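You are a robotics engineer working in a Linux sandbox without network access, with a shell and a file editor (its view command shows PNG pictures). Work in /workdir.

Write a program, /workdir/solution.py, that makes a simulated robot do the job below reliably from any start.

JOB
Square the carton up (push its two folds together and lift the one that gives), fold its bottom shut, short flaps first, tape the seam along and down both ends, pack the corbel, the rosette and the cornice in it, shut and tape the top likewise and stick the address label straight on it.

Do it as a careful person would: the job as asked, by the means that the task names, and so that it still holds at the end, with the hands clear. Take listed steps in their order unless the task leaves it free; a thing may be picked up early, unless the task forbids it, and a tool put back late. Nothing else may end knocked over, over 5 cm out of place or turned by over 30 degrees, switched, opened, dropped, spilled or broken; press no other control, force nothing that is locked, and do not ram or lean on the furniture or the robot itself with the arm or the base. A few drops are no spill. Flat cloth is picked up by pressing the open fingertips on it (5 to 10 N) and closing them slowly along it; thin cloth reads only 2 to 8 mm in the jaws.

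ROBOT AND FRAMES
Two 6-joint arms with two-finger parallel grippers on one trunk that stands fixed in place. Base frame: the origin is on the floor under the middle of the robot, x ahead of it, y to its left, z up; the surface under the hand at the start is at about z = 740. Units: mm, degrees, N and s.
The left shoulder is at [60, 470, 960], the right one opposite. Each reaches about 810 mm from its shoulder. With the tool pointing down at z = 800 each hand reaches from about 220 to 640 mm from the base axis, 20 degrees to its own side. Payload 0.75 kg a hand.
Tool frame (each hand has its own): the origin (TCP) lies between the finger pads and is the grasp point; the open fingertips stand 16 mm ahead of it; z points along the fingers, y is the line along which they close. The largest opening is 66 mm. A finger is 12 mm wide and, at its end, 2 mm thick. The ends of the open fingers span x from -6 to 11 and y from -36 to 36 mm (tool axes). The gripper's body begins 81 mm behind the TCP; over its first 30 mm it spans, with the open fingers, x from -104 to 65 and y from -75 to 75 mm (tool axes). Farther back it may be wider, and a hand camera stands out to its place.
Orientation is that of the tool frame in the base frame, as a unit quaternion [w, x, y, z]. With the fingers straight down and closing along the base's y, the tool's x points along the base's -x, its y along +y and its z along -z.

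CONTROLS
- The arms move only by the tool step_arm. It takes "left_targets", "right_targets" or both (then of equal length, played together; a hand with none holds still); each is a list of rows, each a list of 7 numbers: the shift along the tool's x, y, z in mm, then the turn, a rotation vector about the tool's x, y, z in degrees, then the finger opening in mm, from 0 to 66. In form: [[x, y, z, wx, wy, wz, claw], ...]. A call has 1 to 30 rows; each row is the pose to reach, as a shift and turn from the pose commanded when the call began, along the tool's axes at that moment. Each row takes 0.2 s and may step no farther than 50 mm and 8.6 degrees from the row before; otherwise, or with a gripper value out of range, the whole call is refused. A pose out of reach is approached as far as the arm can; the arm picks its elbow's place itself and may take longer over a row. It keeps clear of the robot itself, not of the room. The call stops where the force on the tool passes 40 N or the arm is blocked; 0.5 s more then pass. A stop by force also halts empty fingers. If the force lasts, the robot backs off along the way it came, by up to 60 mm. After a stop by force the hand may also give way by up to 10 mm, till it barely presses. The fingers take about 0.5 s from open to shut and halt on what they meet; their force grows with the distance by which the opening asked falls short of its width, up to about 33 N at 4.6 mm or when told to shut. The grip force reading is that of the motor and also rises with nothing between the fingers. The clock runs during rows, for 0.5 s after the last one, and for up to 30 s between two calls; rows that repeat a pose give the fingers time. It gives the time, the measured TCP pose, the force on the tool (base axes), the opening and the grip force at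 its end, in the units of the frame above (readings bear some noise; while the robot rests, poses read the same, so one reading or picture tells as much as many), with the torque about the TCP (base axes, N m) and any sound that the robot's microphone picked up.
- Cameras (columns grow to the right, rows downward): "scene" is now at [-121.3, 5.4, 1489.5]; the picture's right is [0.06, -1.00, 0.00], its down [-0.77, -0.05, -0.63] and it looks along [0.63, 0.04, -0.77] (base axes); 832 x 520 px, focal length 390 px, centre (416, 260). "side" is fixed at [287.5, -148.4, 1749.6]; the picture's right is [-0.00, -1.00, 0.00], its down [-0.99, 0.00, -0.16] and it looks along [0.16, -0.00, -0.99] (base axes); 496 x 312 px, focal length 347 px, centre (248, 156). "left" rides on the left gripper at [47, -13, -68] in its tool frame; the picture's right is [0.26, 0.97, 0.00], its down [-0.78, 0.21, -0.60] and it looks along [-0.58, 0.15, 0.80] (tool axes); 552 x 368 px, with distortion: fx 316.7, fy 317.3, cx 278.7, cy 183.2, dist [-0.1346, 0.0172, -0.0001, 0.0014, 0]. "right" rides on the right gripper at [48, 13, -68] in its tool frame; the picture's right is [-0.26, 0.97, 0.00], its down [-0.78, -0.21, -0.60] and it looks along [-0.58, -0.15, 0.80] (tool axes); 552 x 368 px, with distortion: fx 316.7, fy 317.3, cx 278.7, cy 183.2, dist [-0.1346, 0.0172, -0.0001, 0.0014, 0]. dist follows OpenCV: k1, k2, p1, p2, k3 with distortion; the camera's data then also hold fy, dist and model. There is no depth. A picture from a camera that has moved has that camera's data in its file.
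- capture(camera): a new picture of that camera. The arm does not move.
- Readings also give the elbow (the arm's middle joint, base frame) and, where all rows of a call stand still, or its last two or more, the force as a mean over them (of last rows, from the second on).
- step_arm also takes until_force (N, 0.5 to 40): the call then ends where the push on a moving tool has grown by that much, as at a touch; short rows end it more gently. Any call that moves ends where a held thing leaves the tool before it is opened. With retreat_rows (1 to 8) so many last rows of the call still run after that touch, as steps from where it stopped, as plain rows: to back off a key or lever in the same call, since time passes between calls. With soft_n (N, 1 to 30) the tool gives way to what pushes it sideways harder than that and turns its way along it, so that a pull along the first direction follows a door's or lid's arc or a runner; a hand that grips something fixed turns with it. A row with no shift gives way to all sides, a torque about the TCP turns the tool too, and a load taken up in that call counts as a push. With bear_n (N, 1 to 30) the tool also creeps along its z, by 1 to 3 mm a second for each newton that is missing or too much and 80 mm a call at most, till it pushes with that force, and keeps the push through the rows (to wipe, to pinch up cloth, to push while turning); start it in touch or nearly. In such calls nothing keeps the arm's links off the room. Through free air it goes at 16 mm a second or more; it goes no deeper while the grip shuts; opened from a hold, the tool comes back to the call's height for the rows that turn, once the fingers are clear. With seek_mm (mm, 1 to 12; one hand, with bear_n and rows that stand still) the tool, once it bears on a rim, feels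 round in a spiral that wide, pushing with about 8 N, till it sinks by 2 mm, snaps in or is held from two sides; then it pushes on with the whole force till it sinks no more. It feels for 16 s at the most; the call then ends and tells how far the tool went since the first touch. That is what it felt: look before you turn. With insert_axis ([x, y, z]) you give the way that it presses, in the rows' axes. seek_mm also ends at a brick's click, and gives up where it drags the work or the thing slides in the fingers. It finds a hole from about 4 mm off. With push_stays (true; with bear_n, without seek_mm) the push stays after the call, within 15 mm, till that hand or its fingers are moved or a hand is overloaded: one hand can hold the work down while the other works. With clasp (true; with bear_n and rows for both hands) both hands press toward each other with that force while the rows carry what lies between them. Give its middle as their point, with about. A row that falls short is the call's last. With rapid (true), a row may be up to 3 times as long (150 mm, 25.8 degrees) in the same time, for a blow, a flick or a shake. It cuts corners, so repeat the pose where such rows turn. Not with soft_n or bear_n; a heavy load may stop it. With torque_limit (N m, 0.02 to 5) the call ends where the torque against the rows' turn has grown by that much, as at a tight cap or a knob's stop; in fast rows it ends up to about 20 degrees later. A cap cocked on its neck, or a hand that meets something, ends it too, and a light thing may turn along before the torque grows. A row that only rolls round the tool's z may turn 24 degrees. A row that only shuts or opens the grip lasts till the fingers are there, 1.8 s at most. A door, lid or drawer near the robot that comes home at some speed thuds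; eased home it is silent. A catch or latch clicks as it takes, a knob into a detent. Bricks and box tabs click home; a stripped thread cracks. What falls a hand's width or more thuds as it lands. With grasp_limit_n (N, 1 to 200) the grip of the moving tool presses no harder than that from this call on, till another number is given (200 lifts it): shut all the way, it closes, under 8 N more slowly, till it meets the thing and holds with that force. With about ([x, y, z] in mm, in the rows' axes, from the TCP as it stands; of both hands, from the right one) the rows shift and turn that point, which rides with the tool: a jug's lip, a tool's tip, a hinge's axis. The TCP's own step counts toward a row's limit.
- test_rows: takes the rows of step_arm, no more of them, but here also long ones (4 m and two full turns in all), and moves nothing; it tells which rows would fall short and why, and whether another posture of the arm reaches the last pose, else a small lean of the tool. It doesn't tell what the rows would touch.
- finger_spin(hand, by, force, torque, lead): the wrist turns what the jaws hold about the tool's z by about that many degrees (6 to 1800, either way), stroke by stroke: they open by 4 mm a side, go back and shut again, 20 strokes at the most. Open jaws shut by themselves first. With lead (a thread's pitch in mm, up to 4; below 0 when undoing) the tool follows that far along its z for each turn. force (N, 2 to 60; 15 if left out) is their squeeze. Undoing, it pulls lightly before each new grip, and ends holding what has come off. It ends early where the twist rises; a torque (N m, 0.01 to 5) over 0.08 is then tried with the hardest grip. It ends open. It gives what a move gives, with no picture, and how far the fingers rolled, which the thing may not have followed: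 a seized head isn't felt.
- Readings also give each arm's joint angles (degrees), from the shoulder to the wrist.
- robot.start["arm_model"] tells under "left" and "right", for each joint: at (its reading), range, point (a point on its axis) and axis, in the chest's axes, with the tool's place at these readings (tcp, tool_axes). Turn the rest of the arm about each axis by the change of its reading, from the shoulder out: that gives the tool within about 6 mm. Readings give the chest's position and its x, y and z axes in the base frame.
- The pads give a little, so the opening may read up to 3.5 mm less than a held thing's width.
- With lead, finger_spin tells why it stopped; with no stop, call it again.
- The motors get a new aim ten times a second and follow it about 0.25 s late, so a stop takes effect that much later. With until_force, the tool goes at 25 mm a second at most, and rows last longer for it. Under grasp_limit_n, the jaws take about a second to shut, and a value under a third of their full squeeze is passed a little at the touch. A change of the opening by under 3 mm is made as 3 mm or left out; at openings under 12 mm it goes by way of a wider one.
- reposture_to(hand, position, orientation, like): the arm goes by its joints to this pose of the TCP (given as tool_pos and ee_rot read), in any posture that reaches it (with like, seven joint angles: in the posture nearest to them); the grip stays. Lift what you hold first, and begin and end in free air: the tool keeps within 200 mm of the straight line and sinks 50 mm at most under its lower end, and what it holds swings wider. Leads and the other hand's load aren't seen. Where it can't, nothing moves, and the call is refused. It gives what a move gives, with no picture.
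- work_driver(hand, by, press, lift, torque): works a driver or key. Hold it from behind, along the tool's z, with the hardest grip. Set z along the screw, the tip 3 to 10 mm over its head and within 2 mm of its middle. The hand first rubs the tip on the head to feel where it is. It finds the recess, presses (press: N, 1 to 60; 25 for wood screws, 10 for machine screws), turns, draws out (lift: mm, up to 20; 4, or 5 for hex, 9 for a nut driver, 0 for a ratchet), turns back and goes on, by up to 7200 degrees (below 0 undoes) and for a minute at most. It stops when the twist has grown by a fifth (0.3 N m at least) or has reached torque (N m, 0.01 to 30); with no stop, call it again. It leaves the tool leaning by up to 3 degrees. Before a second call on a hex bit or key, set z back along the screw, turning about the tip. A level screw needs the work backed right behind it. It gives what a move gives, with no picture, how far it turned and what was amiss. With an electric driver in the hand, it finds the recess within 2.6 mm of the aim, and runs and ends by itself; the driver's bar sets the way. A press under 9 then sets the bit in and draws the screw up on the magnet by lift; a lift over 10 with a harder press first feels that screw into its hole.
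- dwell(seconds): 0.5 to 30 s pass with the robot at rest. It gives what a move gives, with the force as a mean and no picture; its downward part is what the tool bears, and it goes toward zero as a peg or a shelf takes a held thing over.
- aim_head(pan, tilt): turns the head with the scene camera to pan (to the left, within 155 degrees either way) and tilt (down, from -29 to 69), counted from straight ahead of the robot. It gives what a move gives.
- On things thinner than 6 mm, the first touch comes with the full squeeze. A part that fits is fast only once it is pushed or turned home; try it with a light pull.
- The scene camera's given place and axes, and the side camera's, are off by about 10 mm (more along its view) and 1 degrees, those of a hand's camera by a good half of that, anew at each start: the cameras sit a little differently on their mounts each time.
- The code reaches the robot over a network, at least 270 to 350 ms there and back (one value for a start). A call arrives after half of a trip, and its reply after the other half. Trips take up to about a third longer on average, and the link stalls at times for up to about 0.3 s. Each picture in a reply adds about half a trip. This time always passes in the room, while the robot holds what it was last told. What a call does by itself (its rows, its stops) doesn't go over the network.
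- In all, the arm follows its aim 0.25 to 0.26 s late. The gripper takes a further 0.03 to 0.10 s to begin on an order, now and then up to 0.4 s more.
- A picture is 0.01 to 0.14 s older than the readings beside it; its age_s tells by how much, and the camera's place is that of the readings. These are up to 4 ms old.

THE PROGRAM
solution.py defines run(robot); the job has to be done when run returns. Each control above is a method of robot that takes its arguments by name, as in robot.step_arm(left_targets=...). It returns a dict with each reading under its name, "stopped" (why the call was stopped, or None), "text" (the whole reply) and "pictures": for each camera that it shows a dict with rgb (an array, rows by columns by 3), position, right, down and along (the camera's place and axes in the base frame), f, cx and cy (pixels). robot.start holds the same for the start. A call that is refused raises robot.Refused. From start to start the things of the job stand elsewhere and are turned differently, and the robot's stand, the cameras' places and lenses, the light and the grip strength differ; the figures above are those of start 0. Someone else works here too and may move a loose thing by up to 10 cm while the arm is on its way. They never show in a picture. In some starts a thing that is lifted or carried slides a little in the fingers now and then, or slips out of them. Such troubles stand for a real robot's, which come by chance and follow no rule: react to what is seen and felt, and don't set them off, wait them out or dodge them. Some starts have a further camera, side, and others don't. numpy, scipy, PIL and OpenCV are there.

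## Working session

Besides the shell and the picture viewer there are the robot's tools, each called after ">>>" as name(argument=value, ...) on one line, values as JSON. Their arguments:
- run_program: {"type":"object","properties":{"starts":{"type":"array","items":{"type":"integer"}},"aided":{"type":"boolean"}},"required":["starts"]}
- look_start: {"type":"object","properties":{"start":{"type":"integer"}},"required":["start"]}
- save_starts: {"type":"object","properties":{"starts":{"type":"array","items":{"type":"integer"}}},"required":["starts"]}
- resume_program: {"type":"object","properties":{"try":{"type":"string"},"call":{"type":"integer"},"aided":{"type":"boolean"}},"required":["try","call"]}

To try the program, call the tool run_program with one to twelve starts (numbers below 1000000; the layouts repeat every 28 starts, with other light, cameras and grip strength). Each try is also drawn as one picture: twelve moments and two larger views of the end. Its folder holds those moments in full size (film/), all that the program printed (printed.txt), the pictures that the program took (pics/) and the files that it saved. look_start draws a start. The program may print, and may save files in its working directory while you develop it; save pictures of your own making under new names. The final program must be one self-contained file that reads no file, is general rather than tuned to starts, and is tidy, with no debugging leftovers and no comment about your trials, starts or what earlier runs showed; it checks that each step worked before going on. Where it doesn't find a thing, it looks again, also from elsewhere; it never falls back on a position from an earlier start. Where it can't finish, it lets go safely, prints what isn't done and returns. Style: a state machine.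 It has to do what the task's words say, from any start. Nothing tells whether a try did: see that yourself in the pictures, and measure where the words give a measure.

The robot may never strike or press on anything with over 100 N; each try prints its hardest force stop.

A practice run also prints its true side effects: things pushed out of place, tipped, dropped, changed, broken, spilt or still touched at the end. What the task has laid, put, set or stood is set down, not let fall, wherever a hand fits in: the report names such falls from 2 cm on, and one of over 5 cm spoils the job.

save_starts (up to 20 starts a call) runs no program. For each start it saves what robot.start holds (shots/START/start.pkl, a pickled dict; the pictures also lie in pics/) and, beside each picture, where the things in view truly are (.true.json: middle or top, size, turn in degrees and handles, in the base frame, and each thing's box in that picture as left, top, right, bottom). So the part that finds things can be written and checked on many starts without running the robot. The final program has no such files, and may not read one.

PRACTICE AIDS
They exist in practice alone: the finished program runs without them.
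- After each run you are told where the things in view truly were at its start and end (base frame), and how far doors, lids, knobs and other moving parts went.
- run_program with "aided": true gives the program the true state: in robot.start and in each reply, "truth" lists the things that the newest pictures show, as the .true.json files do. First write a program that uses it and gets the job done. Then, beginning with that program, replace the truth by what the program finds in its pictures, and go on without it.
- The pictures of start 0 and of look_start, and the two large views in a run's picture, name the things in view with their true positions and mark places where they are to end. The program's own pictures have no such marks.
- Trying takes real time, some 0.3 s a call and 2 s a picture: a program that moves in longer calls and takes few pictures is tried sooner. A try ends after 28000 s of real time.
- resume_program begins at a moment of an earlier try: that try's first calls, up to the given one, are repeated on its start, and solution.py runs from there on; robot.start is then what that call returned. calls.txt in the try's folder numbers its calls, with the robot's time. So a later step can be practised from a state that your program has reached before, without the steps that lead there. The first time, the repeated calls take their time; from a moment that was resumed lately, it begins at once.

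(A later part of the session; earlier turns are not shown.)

```bash
cd /workdir && wc -l src/*.py && cat src/job.py
```

```text
   36 src/cam.py
  146 src/dev.py
  217 src/eyes.py
  226 src/fit.py
  348 src/job.py
  166 src/kin.py
  226 src/rig.py
   59 src/shapes.py
   80 src/space.py
  113 src/ways.py
 1617 total


REST = {"left": tip((330, 400, 1030), aim(-10, 10)), "right": tip((330, -490, 1030), aim(0, 10))}
HEIGHT = {"carton": TABLE, "gun": TABLE + 29, "cornice": TABLE, "rosette": TABLE, "corbel": TABLE, "label": TABLE + 75}
SLOT = {"corbel": (0, -130), "rosette": (55, 0), "cornice": (0, 130)}
WIDTH = {"corbel": 42.0, "rosette": 52.0, "cornice": 44.0}
SHIFTS = {"corbel": (0, -14, 14, -26), "rosette": (0, -10), "cornice": (0, -18, 18, -34)}
PRESS_SPOT = {"corbel": (21, 0, 26), "rosette": (0, 0, 21), "cornice": (0, 6, 33)}
LYING = pose(np.zeros(3), np.c_[-EY, EZ, -EX])
CAMERA_STAND = pose(vec(30, 0, -85))


class Grasp:
    """A way to take a piece by its long sides: from which end, how far along it, and how askew, leant and tilted."""

    def __init__(self, hand, end, shift, askew, lean, tilt):
        self.hand, self.end, self.shift, self.askew, self.lean, self.tilt = hand, end, shift, askew, lean, tilt
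        self.height = 6.0 + 32 * abs(cs(tilt)[1]) + 0.04 * lean
        self.cost = abs(askew) / 2.5 + abs(lean - 12) / 7 + abs(tilt) / 1.2 + abs(shift) / 9

    def on(self, place):
        s, n = self.shift * vec(*cs(self.end))
        return Frame(place).tip(s, n, self.height, self.end + self.askew, self.lean, 0, self.tilt)

    def holding(self, foot, heading):
        """The tool's pose with the piece standing level at foot, the fingers leaning toward heading."""
        return Frame(placed(*foot, heading)).tip(self.shift, 0, self.height, 0, self.lean)

    def parking(self, name):
        return self.holding(vec(*SLOT[name], DECK), -90 * SIDE[self.hand])


def over_deck(arm, T):
    """A pose raised as far as the robot keeps its fingers from its own deck."""
    return raised(T, max(0.0, DECK + 8 - tip_of(arm.as_read(T))[2])) if T[0, 3] < 190 else T


class Job:
    """The state machine: each state does a step, checks it and names the next state."""

    def __init__(self, robot):
        self.rig = Rig(robot)
        self.eyes = Eyes(self.rig)
        self.ways = Ways(self.rig, self.eyes)
        self.left, self.right = self.rig.left, self.rig.right
        self.state, self.failures, self.work = "survey", {}, None

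    def step(self):
        try:
            self.state = getattr(self, self.state)()
        except Trouble as trouble:
            self.failures[self.state] = self.failures.get(self.state, 0) + 1
            raise

    # Looking

    def rest(self, *hands):
        for hand in hands or SIDE:
            if gap(self.rig.arms[hand].want, REST[hand])[0] > 30:
                self.ways.transit(hand, REST[hand], grip=66, within=8)

    def view_from(self, hand, point, back=190.0, height=950.0):
        """Holds a hand's camera where it overlooks a point."""
        heading = bearing(hand, point)
        radius = np.clip(np.hypot(*(point - shoulder(hand))[:2]) - back, 230, 470)
        self.ways.transit(hand, tip((*(shoulder(hand)[:2] + radius * vec(*cs(heading))), height), aim(heading, 14)), grip=66, within=8)

    def vantages(self):
        """Takes one picture of the table after another, from ever other places."""
        self.rest()
        for pan, tilt in ((-8, 53), (-25, 48), (10, 48)):
            self.rig.robot.aim_head(pan=pan, tilt=tilt)
            yield self.eyes.glance("scene")
        self.rig.robot.aim_head(pan=-8, tilt=53)
        for hand, point in (("right", (560, -450)), ("right", (480, -150)), ("left", (520, 0)), ("left", (300, 0))):
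            self.view_from(hand, vec(*point, TABLE), 260, 1000)
            yield self.eyes.glance(hand)
            self.rest()

    def find(self, *names):
        missing = list(names)
        for name in names:
            self.eyes.forget(name)
        for _ in self.vantages():
            missing = [name for name in missing if not (self.eyes.search(name, HEIGHT[name])
                                                        or name in ITEMS and self.eyes.search(name, DECK))]
            if not missing:
                return
        raise Trouble("cannot find the " + ", the ".join(missing))

    def survey(self):
        for hand in SIDE:
            if not self.eyes.calibrate(hand, Camera(self.rig.robot.start["pictures"][hand])):
                self.rest(hand)
                self.eyes.calibrate(hand, self.rig.look(hand))
        self.find(*SOUGHT)
        for hand in SIDE:
            self.view_from(hand, self.eyes.places["carton"][:3, 3])
            if "carton" not in self.eyes.look(hand, *SOUGHT):
                raise Trouble("the carton is not where it was seen")
            self.rest(hand)
        self.eyes.look("scene", *SOUGHT)
        self.ways.edge = Chart(self.eyes.view, TABLE, [ROBOT_DECK]).near_edge()
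        self.ways.back = max([self.ways.edge + 465] + [self.eyes.places[name][0, 3] + 70 for name in ITEMS])
        self.work = vec(max(378.0, self.ways.edge + 90), -125.0, TABLE)
        return "clear_table"

    # Handling the pieces

    def choose_grasp(self, name, place, hands, usable):
        grasps = [Grasp(*g) for g in itertools.product(hands, range(0, 360, 90 if name == "rosette" else 180), SHIFTS[name],
                                                       (0, -7, 7, -14, 14), range(2, 45, 6), (0, -6, 6))]
        solids = self.ways.obstacles(None, name)
        for grasp in sorted(grasps, key=lambda g: g.cost):
            T, arm = grasp.on(place), self.rig.arms[grasp.hand]
            if at_ease(arm, T) and at_ease(arm, T @ CAMERA_STAND) and usable(grasp):
                poses = [T, T @ pose(-40 * EZ), T @ CAMERA_STAND]
                if self.ways.room(grasp.hand, poses, 66, solids[1:]).min() > 5 \
                        and self.ways.room(grasp.hand, [T], 66, solids[:1], False)[0] > 12:
                    return grasp
        return None

    def sight(self, hand, name, stand):
        """Brings a hand to the pose that stand gives for a thing's place, and makes sure of that place from there."""
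        for _ in range(3):
            self.ways.transit(hand, stand(self.eyes.places[name]), grip=66, within=4)
            if not self.eyes.look(hand, name):
                break
            if gap(self.rig.arms[hand].at, stand(self.eyes.places[name]))[0] < 25:
                return True
        self.find(name)
        return False

    def take(self, name, grasp):
        """Picks a piece up; False if it turns out to be elsewhere."""
        rig, hand, arm = self.rig, grasp.hand, self.rig.arms[grasp.hand]
        if not self.sight(hand, name, lambda place: grasp.on(place) @ CAMERA_STAND):
            return False
        rig.go(**{hand: grasp.on(self.eyes.places[name]) @ pose(vec(5, 0, -48))}, speed=100, within=3)
        self.eyes.look(hand, name)
        T = over_deck(arm, grasp.on(self.eyes.places[name]))
        rig.go(**{hand: T @ pose(-30 * EZ)}, speed=80, within=1)
        stop = rig.move(**{hand: T}, speed=60, hold=1)
        if stop or not WIDTH[name] - 6 < rig.fingers(hand, 0) < WIDTH[name] + 8:
            rig.fingers(hand, 66)
            rig.move(**{hand: arm.want @ pose(-60 * EZ)}, speed=80)
            raise Trouble(f"the grip missed the {name}")
        hold = inv(grasp.holding(np.zeros(3), grasp.end))
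        arm.cargo, arm.load = apply(hold, np.vstack([s.corners for s in ITEMS[name].solids])), 1.0
        self.eyes.forget(name)
        rig.go(**{hand: lifted(arm, arm.want, 45)}, speed=100, within=9)
        return True

    def put(self, hand, T):
        """Sets what a hand holds down at T, coming from above."""
        arm = self.rig.arms[hand]
        self.rig.go(**{hand: raised(T, 14)}, speed=90)
        self.rig.move(**{hand: over_deck(arm, T)}, speed=40, hold=1)
        arm.cargo, arm.load = np.zeros((0, 3)), 0.0
        self.rig.fingers(hand, 66)

    def park(self, name, grasp):
        hand, foot, heading = grasp.hand, vec(*SLOT[name], DECK), -90 * SIDE[grasp.hand]
        T = grasp.parking(name)
        self.ways.transit(hand, lifted(self.rig.arms[hand], T, 55), [T], within=9)
        if self.rig.arms[hand].opening < WIDTH[name] - 8:
            raise Trouble(f"the {name} slipped out")
        self.put(hand, T)
        self.eyes.expect(name, placed(*foot, heading - grasp.end), lying(5, 4))
        self.rig.go(**{hand: [T @ pose(-50 * EZ), T @ CAMERA_STAND]}, speed=120, within=9)
        if not self.eyes.look(hand, name):
            self.find(name)

    def parking_grasp(self, name, place):
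        return self.choose_grasp(name, place, SIDE, lambda grasp: at_ease(self.rig.arms[grasp.hand], grasp.parking(name)))

    def draw_near(self, name):
        """Drags a piece that no grasp reaches, with the fingertips on its top, to where one does."""
        place, solids = self.eyes.places[name], self.ways.obstacles(None, name)
        spot = apply(place, PRESS_SPOT[name])
        for lean, hand in itertools.product(range(14, 51, 6), SIDE):
            arm, stand = self.rig.arms[hand], inv(place) @ tip(spot, aim(bearing(hand, spot), lean))
            if at_ease(arm, place @ stand) and self.ways.room(hand, [place @ stand], 66, solids)[0] > 8:
                break
        else:
            raise Trouble(f"the {name} is out of reach")
        if not self.sight(hand, name, lambda place: place @ stand @ CAMERA_STAND):
            return
        place, corners = self.eyes.places[name], np.vstack([s.corners for s in ITEMS[name].solids]) + 4 * EZ

        def worth(way):
            room = clearance(np.array([apply(place, corners) + way * u for u in (0.3, 0.6, 1)]), solids[1:]).min()
            if room < 0 or not at_ease(arm, shifted(place @ stand, way)):
                return min(room, 0) - 100
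            grasp = self.parking_grasp(name, shifted(place, way))
            return 0.3 * min(room, 15) - (grasp.cost if grasp else 30 + 0.1 * way[0])
        way = max((d * vec(*cs(a), 0) for d in (45, 85) for a in range(100, 261, 20)), key=worth)
        T = place @ stand
        self.rig.go(**{hand: T @ pose(-20 * EZ)}, grips={hand: 0 if name == "corbel" else 20}, speed=100)
        self.rig.bear({hand: [T, shifted(T, way)]}, 5)
        self.eyes.expect(name, shifted(place, 0.8 * way), lying(15, 14))
        self.rig.go(**{hand: raised(arm.want, 20)}, within=9)
        self.rig.go(**{hand: arm.want @ CAMERA_STAND}, grips={hand: 66}, within=9)
        if not self.eyes.look(hand, name):
            self.find(name)

    def clear_table(self):
        """Stands the pieces on the robot's deck, out of the carton's way."""
        waiting = [name for name in ITEMS if self.eyes.places[name][2, 3] < DECK - 20]
        if not waiting:
            return "lay_out"
        grasps = {name: self.parking_grasp(name, self.eyes.places[name]) for name in waiting}
        name = min(waiting, key=lambda name: grasps[name].cost if grasps[name] else 99)
        if grasps[name] is None:
            self.rest()
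            self.draw_near(name)
        else:
            self.rest(self.rig.other(grasps[name].hand).hand)
            if self.take(name, grasps[name]):
                self.park(name, grasps[name])
        return "clear_table"

    # Squaring the carton up

    def lay_out(self):
        """Slides the flat carton, under the fingertips of both hands, to where there is room round it."""
        rig, eyes = self.rig, self.eyes
        self.rest()
        if "carton" not in eyes.look("scene", "carton", "gun", "label"):
            self.find("carton")
        gun_side = max(s.corners[:, 1].max() for s in GUN.at(eyes.places["gun"]))
        feeder = FEEDER.moved(eyes.places["label"]).corners
        y = np.clip(gun_side + 318, -125, -85)
        x = min(440, feeder[:, 0].min() - 138) if feeder[:, 1].max() > y - 195 else 440
        start, goal = eyes.places["carton"], placed(max(x, self.ways.edge + 90), y, TABLE, 0)
        if gap(start, goal)[0] < 18 and gap(start, goal)[1] < 6:
            return "square_up"
        middle = placed(min(start[0, 3], goal[0, 3]), y, TABLE, 0)
        places = [start] + dense([start, middle, goal], 12, 2)
        spots = {"left": vec(0, 140, 9), "right": vec(0, -110, 10.5)}
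        paths = {hand: [easiest(rig.arms[hand], apply(T, spots[hand])) for T in places] for hand in SIDE}
        for hand in SIDE:
            self.ways.transit(hand, paths[hand][0] @ pose(-20 * EZ), grip=30)
        rig.bear(paths, 6)
        rig.move(raised(self.left.want, 60), raised(self.right.want, 60))
        eyes.expect("carton", goal, lying(15, 5))
        return "lay_out"

    def square_up(self):
        """Pushes the two folds together, lifts the right one till it gives, and carries it up over its wall."""
        rig, left, right = self.rig, self.left, self.right
        stands = {"left": lambda place, n, z: Frame(place).tip(0, 183 + n, z, -90, 38, -90),
                  "right": lambda place, n, z: Frame(place).tip(0, -183.5 - n, 3 + z, 90, 40)}
        places = {}
        for hand, stand in stands.items():
            if not self.sight(hand, "carton", lambda place: stand(place, 35, 60)):
                return "lay_out"
            places[hand] = self.eyes.places["carton"]
        rig.go(*[stands[hand](places[hand], 11, 14) for hand in SIDE], grips={"left": 0, "right": 50}, speed=80)
        for hand in SIDE:
            rig.touch(hand, stands[hand](places[hand], 11, 3), (0, 0, -2), 15)
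        across = Frame(places["left"]).vector(0, 1, 0)
        left.push, right.push = -4 * across - 3 * EZ, 4 * across - EZ
        rig.move(shifted(left.want, -11 * across), shifted(right.want, 11 * across), speed=25, hold=2)
        anchor, fold, held = left.want, tip_of(right.at), right.want[:3, :3]
        span = np.linalg.norm(fold - tip_of(left.at))
        for angle, force in ((0, 6), (4, 6), (8, 6), (12, 7), (12, 10), (12, 13), (13, 16), (14, 19), (15, 22)):
            c, s = cs(angle)
            right.push = force * (c * across - s * EZ)
            left.push = -right.push - 3 * EZ
            rig.move(anchor, tip(fold + 2 * across + span * ((1 - c) * across + s * EZ) - 2 * EZ, held), speed=40, hold=2)
            if np.linalg.norm(tip_of(right.at) - tip_of(left.at)) < span - 9:
                break
        else:
            raise Trouble("the fold does not give")
        hinge = fold + 150 * across - 4 * EZ
        for angle in (45, 60, 75, 87):
            c, s = cs(angle)
            right.push = 5 * unit((210 + 150 * c) * across - 150 * s * EZ)
            left.push = -right.push * (1, 1, 0) - 2 * EZ
            rig.move(anchor, tip(hinge + 150 * (s * EZ - c * across), held), speed=40)
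        right.push, left.push = 3 * across - 12 * EZ, np.zeros(3)
        rig.move(anchor, right.want, hold=2)
        place = Frame(places["left"]).T
        place[:2, 3] = (tip_of(left.at) - 108 * across)[:2]
        rig.move(left=[shifted(anchor, 25 * across + 25 * EZ), shifted(anchor, 50 * across + 110 * EZ)], speed=70)
        self.eyes.expect("carton", raised(place, 76.5) @ LYING, lying(4, 2), carton(UPRIGHT, UPRIGHT, 1))
        if not self.eyes.look("scene", "carton"):
            raise Trouble("the carton has not opened")
        return "wedge"

    def wedge(self):
        """Folds the first short bottom flap part way in, so that the carton cannot fall flat again."""
        rig, place = self.rig, self.eyes.places["carton"]
        heading = heading_of(place) + 90

        def finger(angle, off):
            d, z = swing(angle, 55, off)
            return tip(apply(place, (d - 106.5, 10, 44 + z)), aim(heading - 55 + angle / 3, 72))
        fold = [finger(angle, 3) for angle in range(0, 91, 15)]
        self.ways.transit("left", raised(finger(0, 45), 50), [finger(0, 25)] + fold, grip=0)
        rig.go(finger(0, 25))
        self.eyes.glance("left")
        rig.move(fold, speed=60, hold=1)
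        rig.move(fold[-2:1:-1] + [finger(20, 30), raised(finger(0, 45), 60)], speed=90)
        self.right.push = np.zeros(3)
        away = Frame(place).vector(1, 0, 0)
        rig.move(right=[shifted(self.right.want, 40 * away + 20 * EZ), shifted(self.right.want, 90 * away + 90 * EZ)], speed=60)
        self.eyes.expect("carton", shifted(place, 8 * away), lying(6, 3), carton((40, 0, 0, 0), UPRIGHT, 7))
        self.rest("left")
        if not self.eyes.look("scene", "carton"):
            raise Trouble("the carton has not stayed open")
        return "stand_up"

    def bench(self, y, heading, height):
        """A place to work on the carton, swung round the left shoulder as far as the table's edge requires."""
        root = pose(shoulder("left"))
        for angle in range(15):
            place = root @ placed(0, 0, 0, angle) @ inv(root) @ placed(378, y, TABLE + height, heading)
            if place[0, 3] > self.ways.edge + 85:
                break
        return place

    def stand_up(self):
        """Pinches the wall that lies on top at its bottom flap and stands the carton on its other end."""
        rig, right = self.rig, self.right

        def pinch(place, back=0.0):
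            lean = 90 - min(18.0, 0.25 * back)
            return tip(apply(place, (9, 75.5 + 0.12 * max(back - 80, 0), 36 + back)), aim(heading_of(place) + 90, lean, -90))
        if not self.sight("right", "carton", lambda place: pinch(place, 120)):
            raise Trouble("the carton has moved")
        place, goal = self.eyes.places["carton"], self.bench(-85, -65, 124)
        rig.go(right=pinch(place, 105), speed=80)
        rig.go(right=[pinch(place, back) for back in (75, 50, 25, 0)], speed=80, grips={"right": 50})
        rig.fingers("right", 0)
        start, end = tip_of(right.want), apply(goal, (9, 75.5, 36))
        h0, h1 = heading_of(place) + 90, heading_of(goal) + 90
        path = [tip(start + (end - start) * u + (70 * math.sin(math.pi * u) ** 0.6 + 15 * u) * EZ,
                    aim(h0 + (h1 - h0) * u, 90 * np.clip(1.125 - u / 0.8, 0, 1), -90)) for u in np.linspace(0, 0.999, 21)[1:]]
        right.load = 0.9
        rig.go(right=path, speed=100)
        rig.touch("right", tip(end + 3 * EZ, aim(h1, 0, -90)), (0, 0, -1.5))
        right.load = 0.0
        self.eyes.expect("carton", goal, lying(6, 3, 1.5))
        if not self.eyes.look("scene", "carton"):
            raise Trouble("the carton does not stand")
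        return "crease_first"
```

```bash
cd /workdir && cat src/rig.py src/ways.py
```

```text
SAG = vec(0.0, 1.8, 1.2, 2.5, 1.8, 0.0)
FRICTION = vec(0.12, 0.55, 0.55, 0.25, 0.3, 0.2)
STIFFNESS = np.radians(vec(75.0, 130.0, 160.0, 30.0, 60.0, 20.0))


class Trouble(Exception):
    """A step did not work."""


class Arm:
    """One arm: where it is meant to be, what it was told, where it reads, and how its joints give."""

    def __init__(self, hand):
        self.hand = hand
        self.play, self.run, self.nudge = np.zeros(6), np.zeros(6), np.zeros(6)
        self.give = np.c_[SAG, FRICTION, np.zeros((6, 2))]
        self.doubt = np.array([np.diag([(0.3 * s) ** 2, (0.5 * f) ** 2, (0.4 * s) ** 2, 0.04])
                               for s, f in zip(SAG, FRICTION)])
        self.grip, self.load, self.push, self.point = 66.0, 0.0, np.zeros(3), np.zeros(3)
        self.bias, self.cargo = np.zeros(6), np.zeros((0, 3))
        self.reading = self.at = self.told = self.want = self.q = self.q_want = None
        self.force = self.moment = self.opening = self.squeeze = None

    def read(self, reply):
        h = self.hand
        self.reading = pose(reply[h + "_tool_pos"], from_quat(reply[h + "_ee_rot"]))
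        self.at = nudged(self.reading, self.bias)
        self.q = np.delete(np.array(reply[h + "_joint angles"], float), 2)
        q = inverse(h, self.reading, self.q)
        if q is not None and np.abs(q - self.q).max() < 1.0:
            self.q = q
        self.force, self.moment = np.array(reply[h + "_ft_force"]), np.array(reply[h + "_moment"])
        self.opening, self.squeeze = reply[h + "_opening"], reply[h + "_grasp_force"]

    def correct(self, bias):
        """Takes a new estimate of the twist from the read pose of the tool to its true one."""
        self.want, self.at, self.bias = nudged(self.as_read(self.want), bias), nudged(self.reading, bias), bias

    def as_read(self, T):
        return nudged(T, -self.bias)

    def rest_here(self, told=None):
        self.told, self.want, self.q_want = self.reading if told is None else told, self.at, self.q.copy()
        self.play[:] = self.run[:] = 0
        self.keep_order()
        self.doubt[:, 3, 3] += (FRICTION + 0.1) ** 2

    def terms(self, q):
        lever = -jacobian(self.hand, q)[2]
        return np.c_[lever, -self.play, lever * self.load, np.ones(6)]

    def lead(self, q):
        """By how much each joint's command has to differ from its angle."""
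        return self.push @ jacobian(self.hand, q, self.point)[:3] / STIFFNESS - (self.terms(q) * self.give).sum(1)

    def keep_order(self, change=0.0):
        q = inverse(self.hand, self.told, self.q_want)
        if q is not None:
            self.nudge = np.clip(q + change - self.q_want - self.lead(self.q_want), -3, 3)

    def order(self, T):
        """The command that makes the soft joints come to rest at T."""
        q = inverse(self.hand, self.as_read(T), self.q_want)
        if margin(q) < 0:
            raise Trouble(f"the {self.hand} hand cannot reach {np.round(T[:3, 3])}")
        dq = q - self.q_want
        self.play = np.clip(self.play + dq / 0.2, -1, 1)
        self.run = np.where(dq * self.run >= 0, self.run + dq, dq)
        self.nudge *= math.exp(-np.abs(dq[:3]).max() / 1.5 - np.abs(dq[3:]).max() / 4.0)
        self.want, self.q_want = T, q
        return forward(self.hand, q + self.lead(q) + self.nudge)[0]

    def learn(self):
        """After a move through free air: a Kalman step on each joint's sag and friction."""
        q = inverse(self.hand, self.told, self.q)
        if q is None:
            return
        for j, x in enumerate(self.terms(self.q_want)):
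            if abs(self.run[j]) > 1.0:
                P = self.doubt[j]
                P[3, 3] += 0.01
                gain = P @ x / (x @ P @ x + (0.03 if j < 3 else 0.1))
                self.give[j] += gain * np.clip(self.q[j] - q[j] - x @ self.give[j], -1.5, 1.5)
                P -= np.outer(gain, x @ P)
        self.give[:, 1] = np.clip(self.give[:, 1], 0.3 * FRICTION, 2.5 * FRICTION)
        self.run[:] = 0
        self.keep_order()

    def trim(self):
        """Changes the command by the distance between the wanted and the read pose."""
        error = self.q_want - self.q
        error[np.abs(error) < 0.08] = 0
        play = np.where((error * self.play > 0.5 * np.abs(error)) | (error == 0), self.play, 0.7 * np.sign(error))
        change = 0.9 * error + self.give[:, 1] * (play - self.play)
        self.play = play
        self.keep_order(change)


class Rig:
    """Moves both arms along paths of base-frame poses."""

    def __init__(self, robot):
        self.robot = robot
        self.left, self.right = Arm("left"), Arm("right")
        self.arms = {"left": self.left, "right": self.right}
        self.clock = 0.0
        self.read(robot.start)
        for arm in self.arms.values():
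            arm.rest_here()

    def read(self, reply):
        for arm in self.arms.values():
            arm.read(reply)
        self.clock, self.reply = reply["clock"], reply

    def other(self, hand):
        return self.right if hand == "left" else self.left

    def look(self, camera):
        return Camera(self.robot.capture(camera=camera)["pictures"][camera])

    def wait(self, seconds):
        self.read(self.robot.dwell(seconds=seconds))

    def move(self, left=None, right=None, speed=150.0, grips=None, hold=0, **options):
        """Runs through the poses given for each hand (lists of equal length); tells why it stopped."""
        paths = {h: [p] if isinstance(p, np.ndarray) else list(p)
                 for h, p in (("left", left), ("right", right)) if p is not None}
        for h, g in (grips or {}).items():
            self.arms[h].grip = g
        step, twist = min(speed * 0.2, 36.0), min(max(speed * 0.045, 2.0), 6.0)
        rows = {h: [] for h in paths}
        for k in range(max(len(p) for p in paths.values())):
            legs = {h: (p[min(k, len(p)) - 1] if k else self.arms[h].want, p[min(k, len(p) - 1)])
                    for h, p in paths.items()}
            n = max(1, math.ceil(max(max(d / step, a / twist) for d, a in (gap(*leg) for leg in legs.values()))))
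            for h, leg in legs.items():
                rows[h] += [blend(*leg, (i + 1) / n) for i in range(n)]
        for h in rows:
            rows[h] += rows[h][-1:] * hold
        count = len(next(iter(rows.values())))
        size = math.ceil(count / math.ceil(count / 28))
        for i in range(0, count, size):
            stop = self.send({h: r[i:i + size] for h, r in rows.items()}, options)
            if stop:
                return stop
        return None

    def send(self, rows, options):
        orders = {h: [self.arms[h].order(T) for T in r] for h, r in rows.items()}
        jumps = [gap(self.arms[h].told, o[0]) for h, o in orders.items()]
        extra = math.ceil(max(max(d / 48.0, a / 8.3) for d, a in jumps)) - 1
        targets = {}
        for h, o in orders.items():
            arm = self.arms[h]
            o[:0] = [blend(arm.told, o[0], (i + 1) / (extra + 1)) for i in range(extra)]
            steps = [inv(arm.told) @ T for T in o]
            targets[h + "_targets"] = [[*D[:3, 3].tolist(), *rotvec(D[:3, :3]).tolist(), float(arm.grip)] for D in steps]
        self.read(self.robot.step_arm(**targets, **options))
        stop = self.reply["stopped"]
        for h, o in orders.items():
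            arm = self.arms[h]
            if h + " hand out of reach" in self.reply["text"]:
                stop = stop or "out of reach"
                arm.rest_here(forward(h, arm.q + arm.lead(arm.q))[0])
            elif not self.reply["stopped"] and "bear_n" not in options:
                arm.told = o[-1]
            elif stop and "row's line" in self.reply["text"]:
                line = [blend(A, B, s) for A, B in zip([arm.told] + o, o) for s in np.linspace(0, 1, 6)]
                arm.rest_here(min(line, key=lambda T: np.dot(gap(T, arm.reading), (1.0, 0.5))))
            else:
                arm.rest_here()
        if stop and "now the measured one" in self.reply["text"]:
            for arm in self.arms.values():
                arm.rest_here()
        return stop

    def settle(self, *hands, within=1.5, rounds=3):
        """Trims the commands till the hands read where they are meant to be."""
        for _ in range(rounds):
            off = [h for h in hands if np.dot(gap(self.arms[h].at, self.arms[h].want), (1.0, 1.0)) > within + 0.5]
            if not off:
                return
            for h in off:
                self.arms[h].trim()
            self.send({h: [self.arms[h].want] * 2 for h in off}, {})

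    def go(self, left=None, right=None, within=1.5, **options):
        """A move through free air that ends where it is meant to."""
        stop = self.move(left, right, **options)
        if stop:
            raise Trouble(f"a move was stopped: {stop}")
        hands = [h for h, p in (("left", left), ("right", right)) if p is not None]
        for h in hands:
            self.arms[h].learn()
        self.settle(*hands, within=within)

    def touch(self, hand, T, push, reach=12.0):
        """Goes to T and on along the push till the tool stops following; then it bears there with that push."""
        arm, way = self.arms[hand], unit(push)
        arm.push = np.asarray(push, float)
        for beyond in np.arange(0.0, reach + 0.1, 3.0):
            if self.move(**{hand: shifted(T, beyond * way)}, speed=40, hold=1):
                return True
            lag = (arm.want[:3, 3] - arm.at[:3, 3]) @ way
            if lag > 1.5:
                play = arm.play.copy()
                arm.order(shifted(arm.want, -lag * way))
                arm.play = play
                self.move(**{hand: arm.want})
                return True
        return False

    def bear(self, paths, force):
        """Comes down on the first pose of each hand's path and presses on along the rest of it."""
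        self.move(**{h: [p[0] @ pose(-3 * EZ)] * 6 + p[1:] for h, p in paths.items()}, speed=50, bear_n=force)

    def fingers(self, hand, opening, **options):
        self.arms[hand].grip = opening
        self.read(self.robot.step_arm(**{hand + "_targets": [[0.0] * 6 + [float(opening)]] * 2}, **options))
        if self.reply["stopped"] and "now the measured one" in self.reply["text"]:
            for arm in self.arms.values():
                arm.rest_here()
        return self.arms[hand].opening


def by_joints(arm, start, end):
    """The path on which the joints turn evenly from one posture to another."""
    stations = [start, end]
    if start[4] * end[4] < 0:
        middle = start + (end - start) * start[4] / (start[4] - end[4])
        stations[1:1] = [np.r_[middle[:4], 17.5 * np.sign(q[4]), middle[5]] for q in (start, end)]
    path = []
    for a, b in zip(stations, stations[1:]):
        n = math.ceil(np.abs((b - a) * vec(2, 2, 1.5, 1, 1, 1)).max() / 5.01 + 1e-6)
        path += [nudged(forward(arm.hand, a + (b - a) * s)[0], arm.bias) for s in np.linspace(0, 1, n + 1)[1:]]
    return path


def around(hand, A, B):
    """The two level paths round the shoulder on which the tool turns about the vertical, and little else."""
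    S, M = shoulder(hand), B[:3, :3] @ A[:3, :3].T
    yaw = math.degrees(math.atan2(M[1, 0] - M[0, 1], M[0, 0] + M[1, 1]))
    rest = rotvec(turn(EZ, -yaw) @ M)
    ends = [vec(np.hypot(*(T[:2, 3] - S[:2])), bearing(hand, T[:3, 3]), T[2, 3]) for T in (A, B)]
    for yaw in (yaw, yaw - math.copysign(360, yaw)):
        path, steps = [], max(gap(A, B)[0] / 28, abs(yaw) / 5.8, np.linalg.norm(rest) / 5.8, 1)
        for u in np.linspace(0, 1, math.ceil(steps) + 1)[1:]:
            r, a, z = ends[0] * (1 - u) + ends[1] * u
            path.append(pose(vec(*(S[:2] + r * vec(*cs(a))), z), turn(EZ, yaw * u) @ from_rotvec(rest * u) @ A[:3, :3]))
        yield path


def stretch(arm, T):
    """How far the wrist is from the shoulder."""
    T = arm.as_read(T)
    return np.linalg.norm(T[:3, 3] - HAND * T[:3, 2] - shoulder(arm.hand))


def at_ease(arm, T):
    """Whether the arm reaches T with its wrist bent down and with room to give."""
    if stretch(arm, T) > 590:
        return False
    q = posture(arm.hand, arm.as_read(T), 1)
    return margin(q) > 6 and q[4] > 18


def easiest(arm, point):
    """The fingertips at a point, leaning away from the shoulder no more than the arm's length asks."""
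    for lean in range(12, 50):
        T = tip(point, aim(bearing(arm.hand, point), lean))
        if stretch(arm, T) < 575 + 0.3 * lean:
            return T
    raise Trouble(f"the {arm.hand} hand cannot reach {np.round(point)}")


def lifted(arm, T, height):
    """A pose raised, and drawn toward the shoulder where the arm would else be too short."""
    T = raised(T, height)
    wrist = T[:3, 3] - HAND * T[:3, 2] - shoulder(arm.hand)
    over = math.hypot(*wrist[:2]) - math.sqrt(max(580 ** 2 - wrist[2] ** 2, 1))
    return shifted(T, -max(over, 0) * unit(wrist * (1, 1, 0))) if height > 0 else T


class Ways:
    """Takes a hand through free air, round the room, the things that the eyes know of and the other arm."""

    def __init__(self, rig, eyes):
        self.rig, self.eyes, self.edge, self.back = rig, eyes, 190.0, 655.0

    def obstacles(self, hand, but=None):
        room = [block((self.edge, 1100), (-800, 1100), (500, TABLE)), block((-200, -90), (-70, 70), (800, 1600)),
                block((self.back, 1100), (-320, 1100), (TABLE, TABLE + 340)), block((-200, 1100), (-900, -700), (0, 2000)),
                block((self.edge + 90, 1100), (270, 1100), (TABLE, TABLE + 70))]
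        return room + self.eyes.blockers(but) + (arm_solids(self.rig.other(hand), 0.0) if hand else [])

    def room(self, hand, poses, opening, solids, fingers=True):
        """The distance of the hand and what it holds from the solids at each pose."""
        points = np.vstack([BODY, fingers_at(opening), self.rig.arms[hand].cargo]) if fingers else BODY
        return clearance(np.array([apply(T, points) for T in poses]), solids)

    def routes(self, arm, T, end):
        """Paths from where the arm is to the posture end at T, the low ones first."""
        hand, heights = arm.hand, [tip_of(P)[2] for P in (arm.want, T)]
        for lift in (0, 45, 90, 150, 220):
            A, B = (lifted(arm, P, max(heights) + lift - z) for P, z in zip((arm.want, T), heights))
            up, down = dense([arm.want, A], 28), dense([T, B], 28)
            (m0, rise), (m1, fall) = (follow(hand, map(arm.as_read, p), q) for p, q in ((up, arm.q_want), (down, end)))
            if min(m0, m1) > 0:
                for path in around(hand, A, B):
                    least, angles = follow(hand, map(arm.as_read, path), rise[-1])
                    if least > 2 and np.abs(angles[-1] - fall[-1]).max() < 1:
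                        yield up + path + down[-2::-1] + [T]
                yield up + by_joints(arm, rise[-1], fall[-1]) + down[-2::-1] + [T]

    def transit(self, hand, T, then=(), grip=None, speed=170.0, within=1.5):
        """Goes to T, in a posture in which the hand can go on through the poses then."""
        arm = self.rig.arms[hand]
        self.eyes.relax(hand)
        opening, solids, onward = max(arm.opening, grip or 0), self.obstacles(hand), dense([T, *then])
        ends = [q for q in (posture(hand, arm.as_read(T), bend) for bend in (1, -1)) if margin(q) > 0]
        ease = [min(follow(hand, map(arm.as_read, [T] + onward), q)[0], 8) + 0.01 * (q[4] * arm.q_want[4] > 0) for q in ends]
        if not ends or max(ease) < 0:
            raise Trouble(f"the {hand} hand cannot reach {np.round(tip_of(T))}")
        best, way = -np.inf, None
        for path in self.routes(arm, T, ends[int(np.argmax(ease))]):
            path = [arm.want] + path
            room = self.room(hand, path, opening, solids)
            run = np.cumsum([0] + [np.dot(gap(A, B), (1, 2)) for A, B in zip(path, path[1:])])
            spare = (room - np.minimum(32, np.minimum(room[0] + 0.15 * run, room[-1] + 0.15 * (run[-1] - run)))).min()
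            if spare > best + 3:
                best, way = spare, path[1:]
            if best > -8:
                break
        if best < -26:
            raise Trouble(f"there is no free way for the {hand} hand")
        self.rig.go(**{hand: way}, speed=speed, within=within, grips={} if grip is None else {hand: grip})
```

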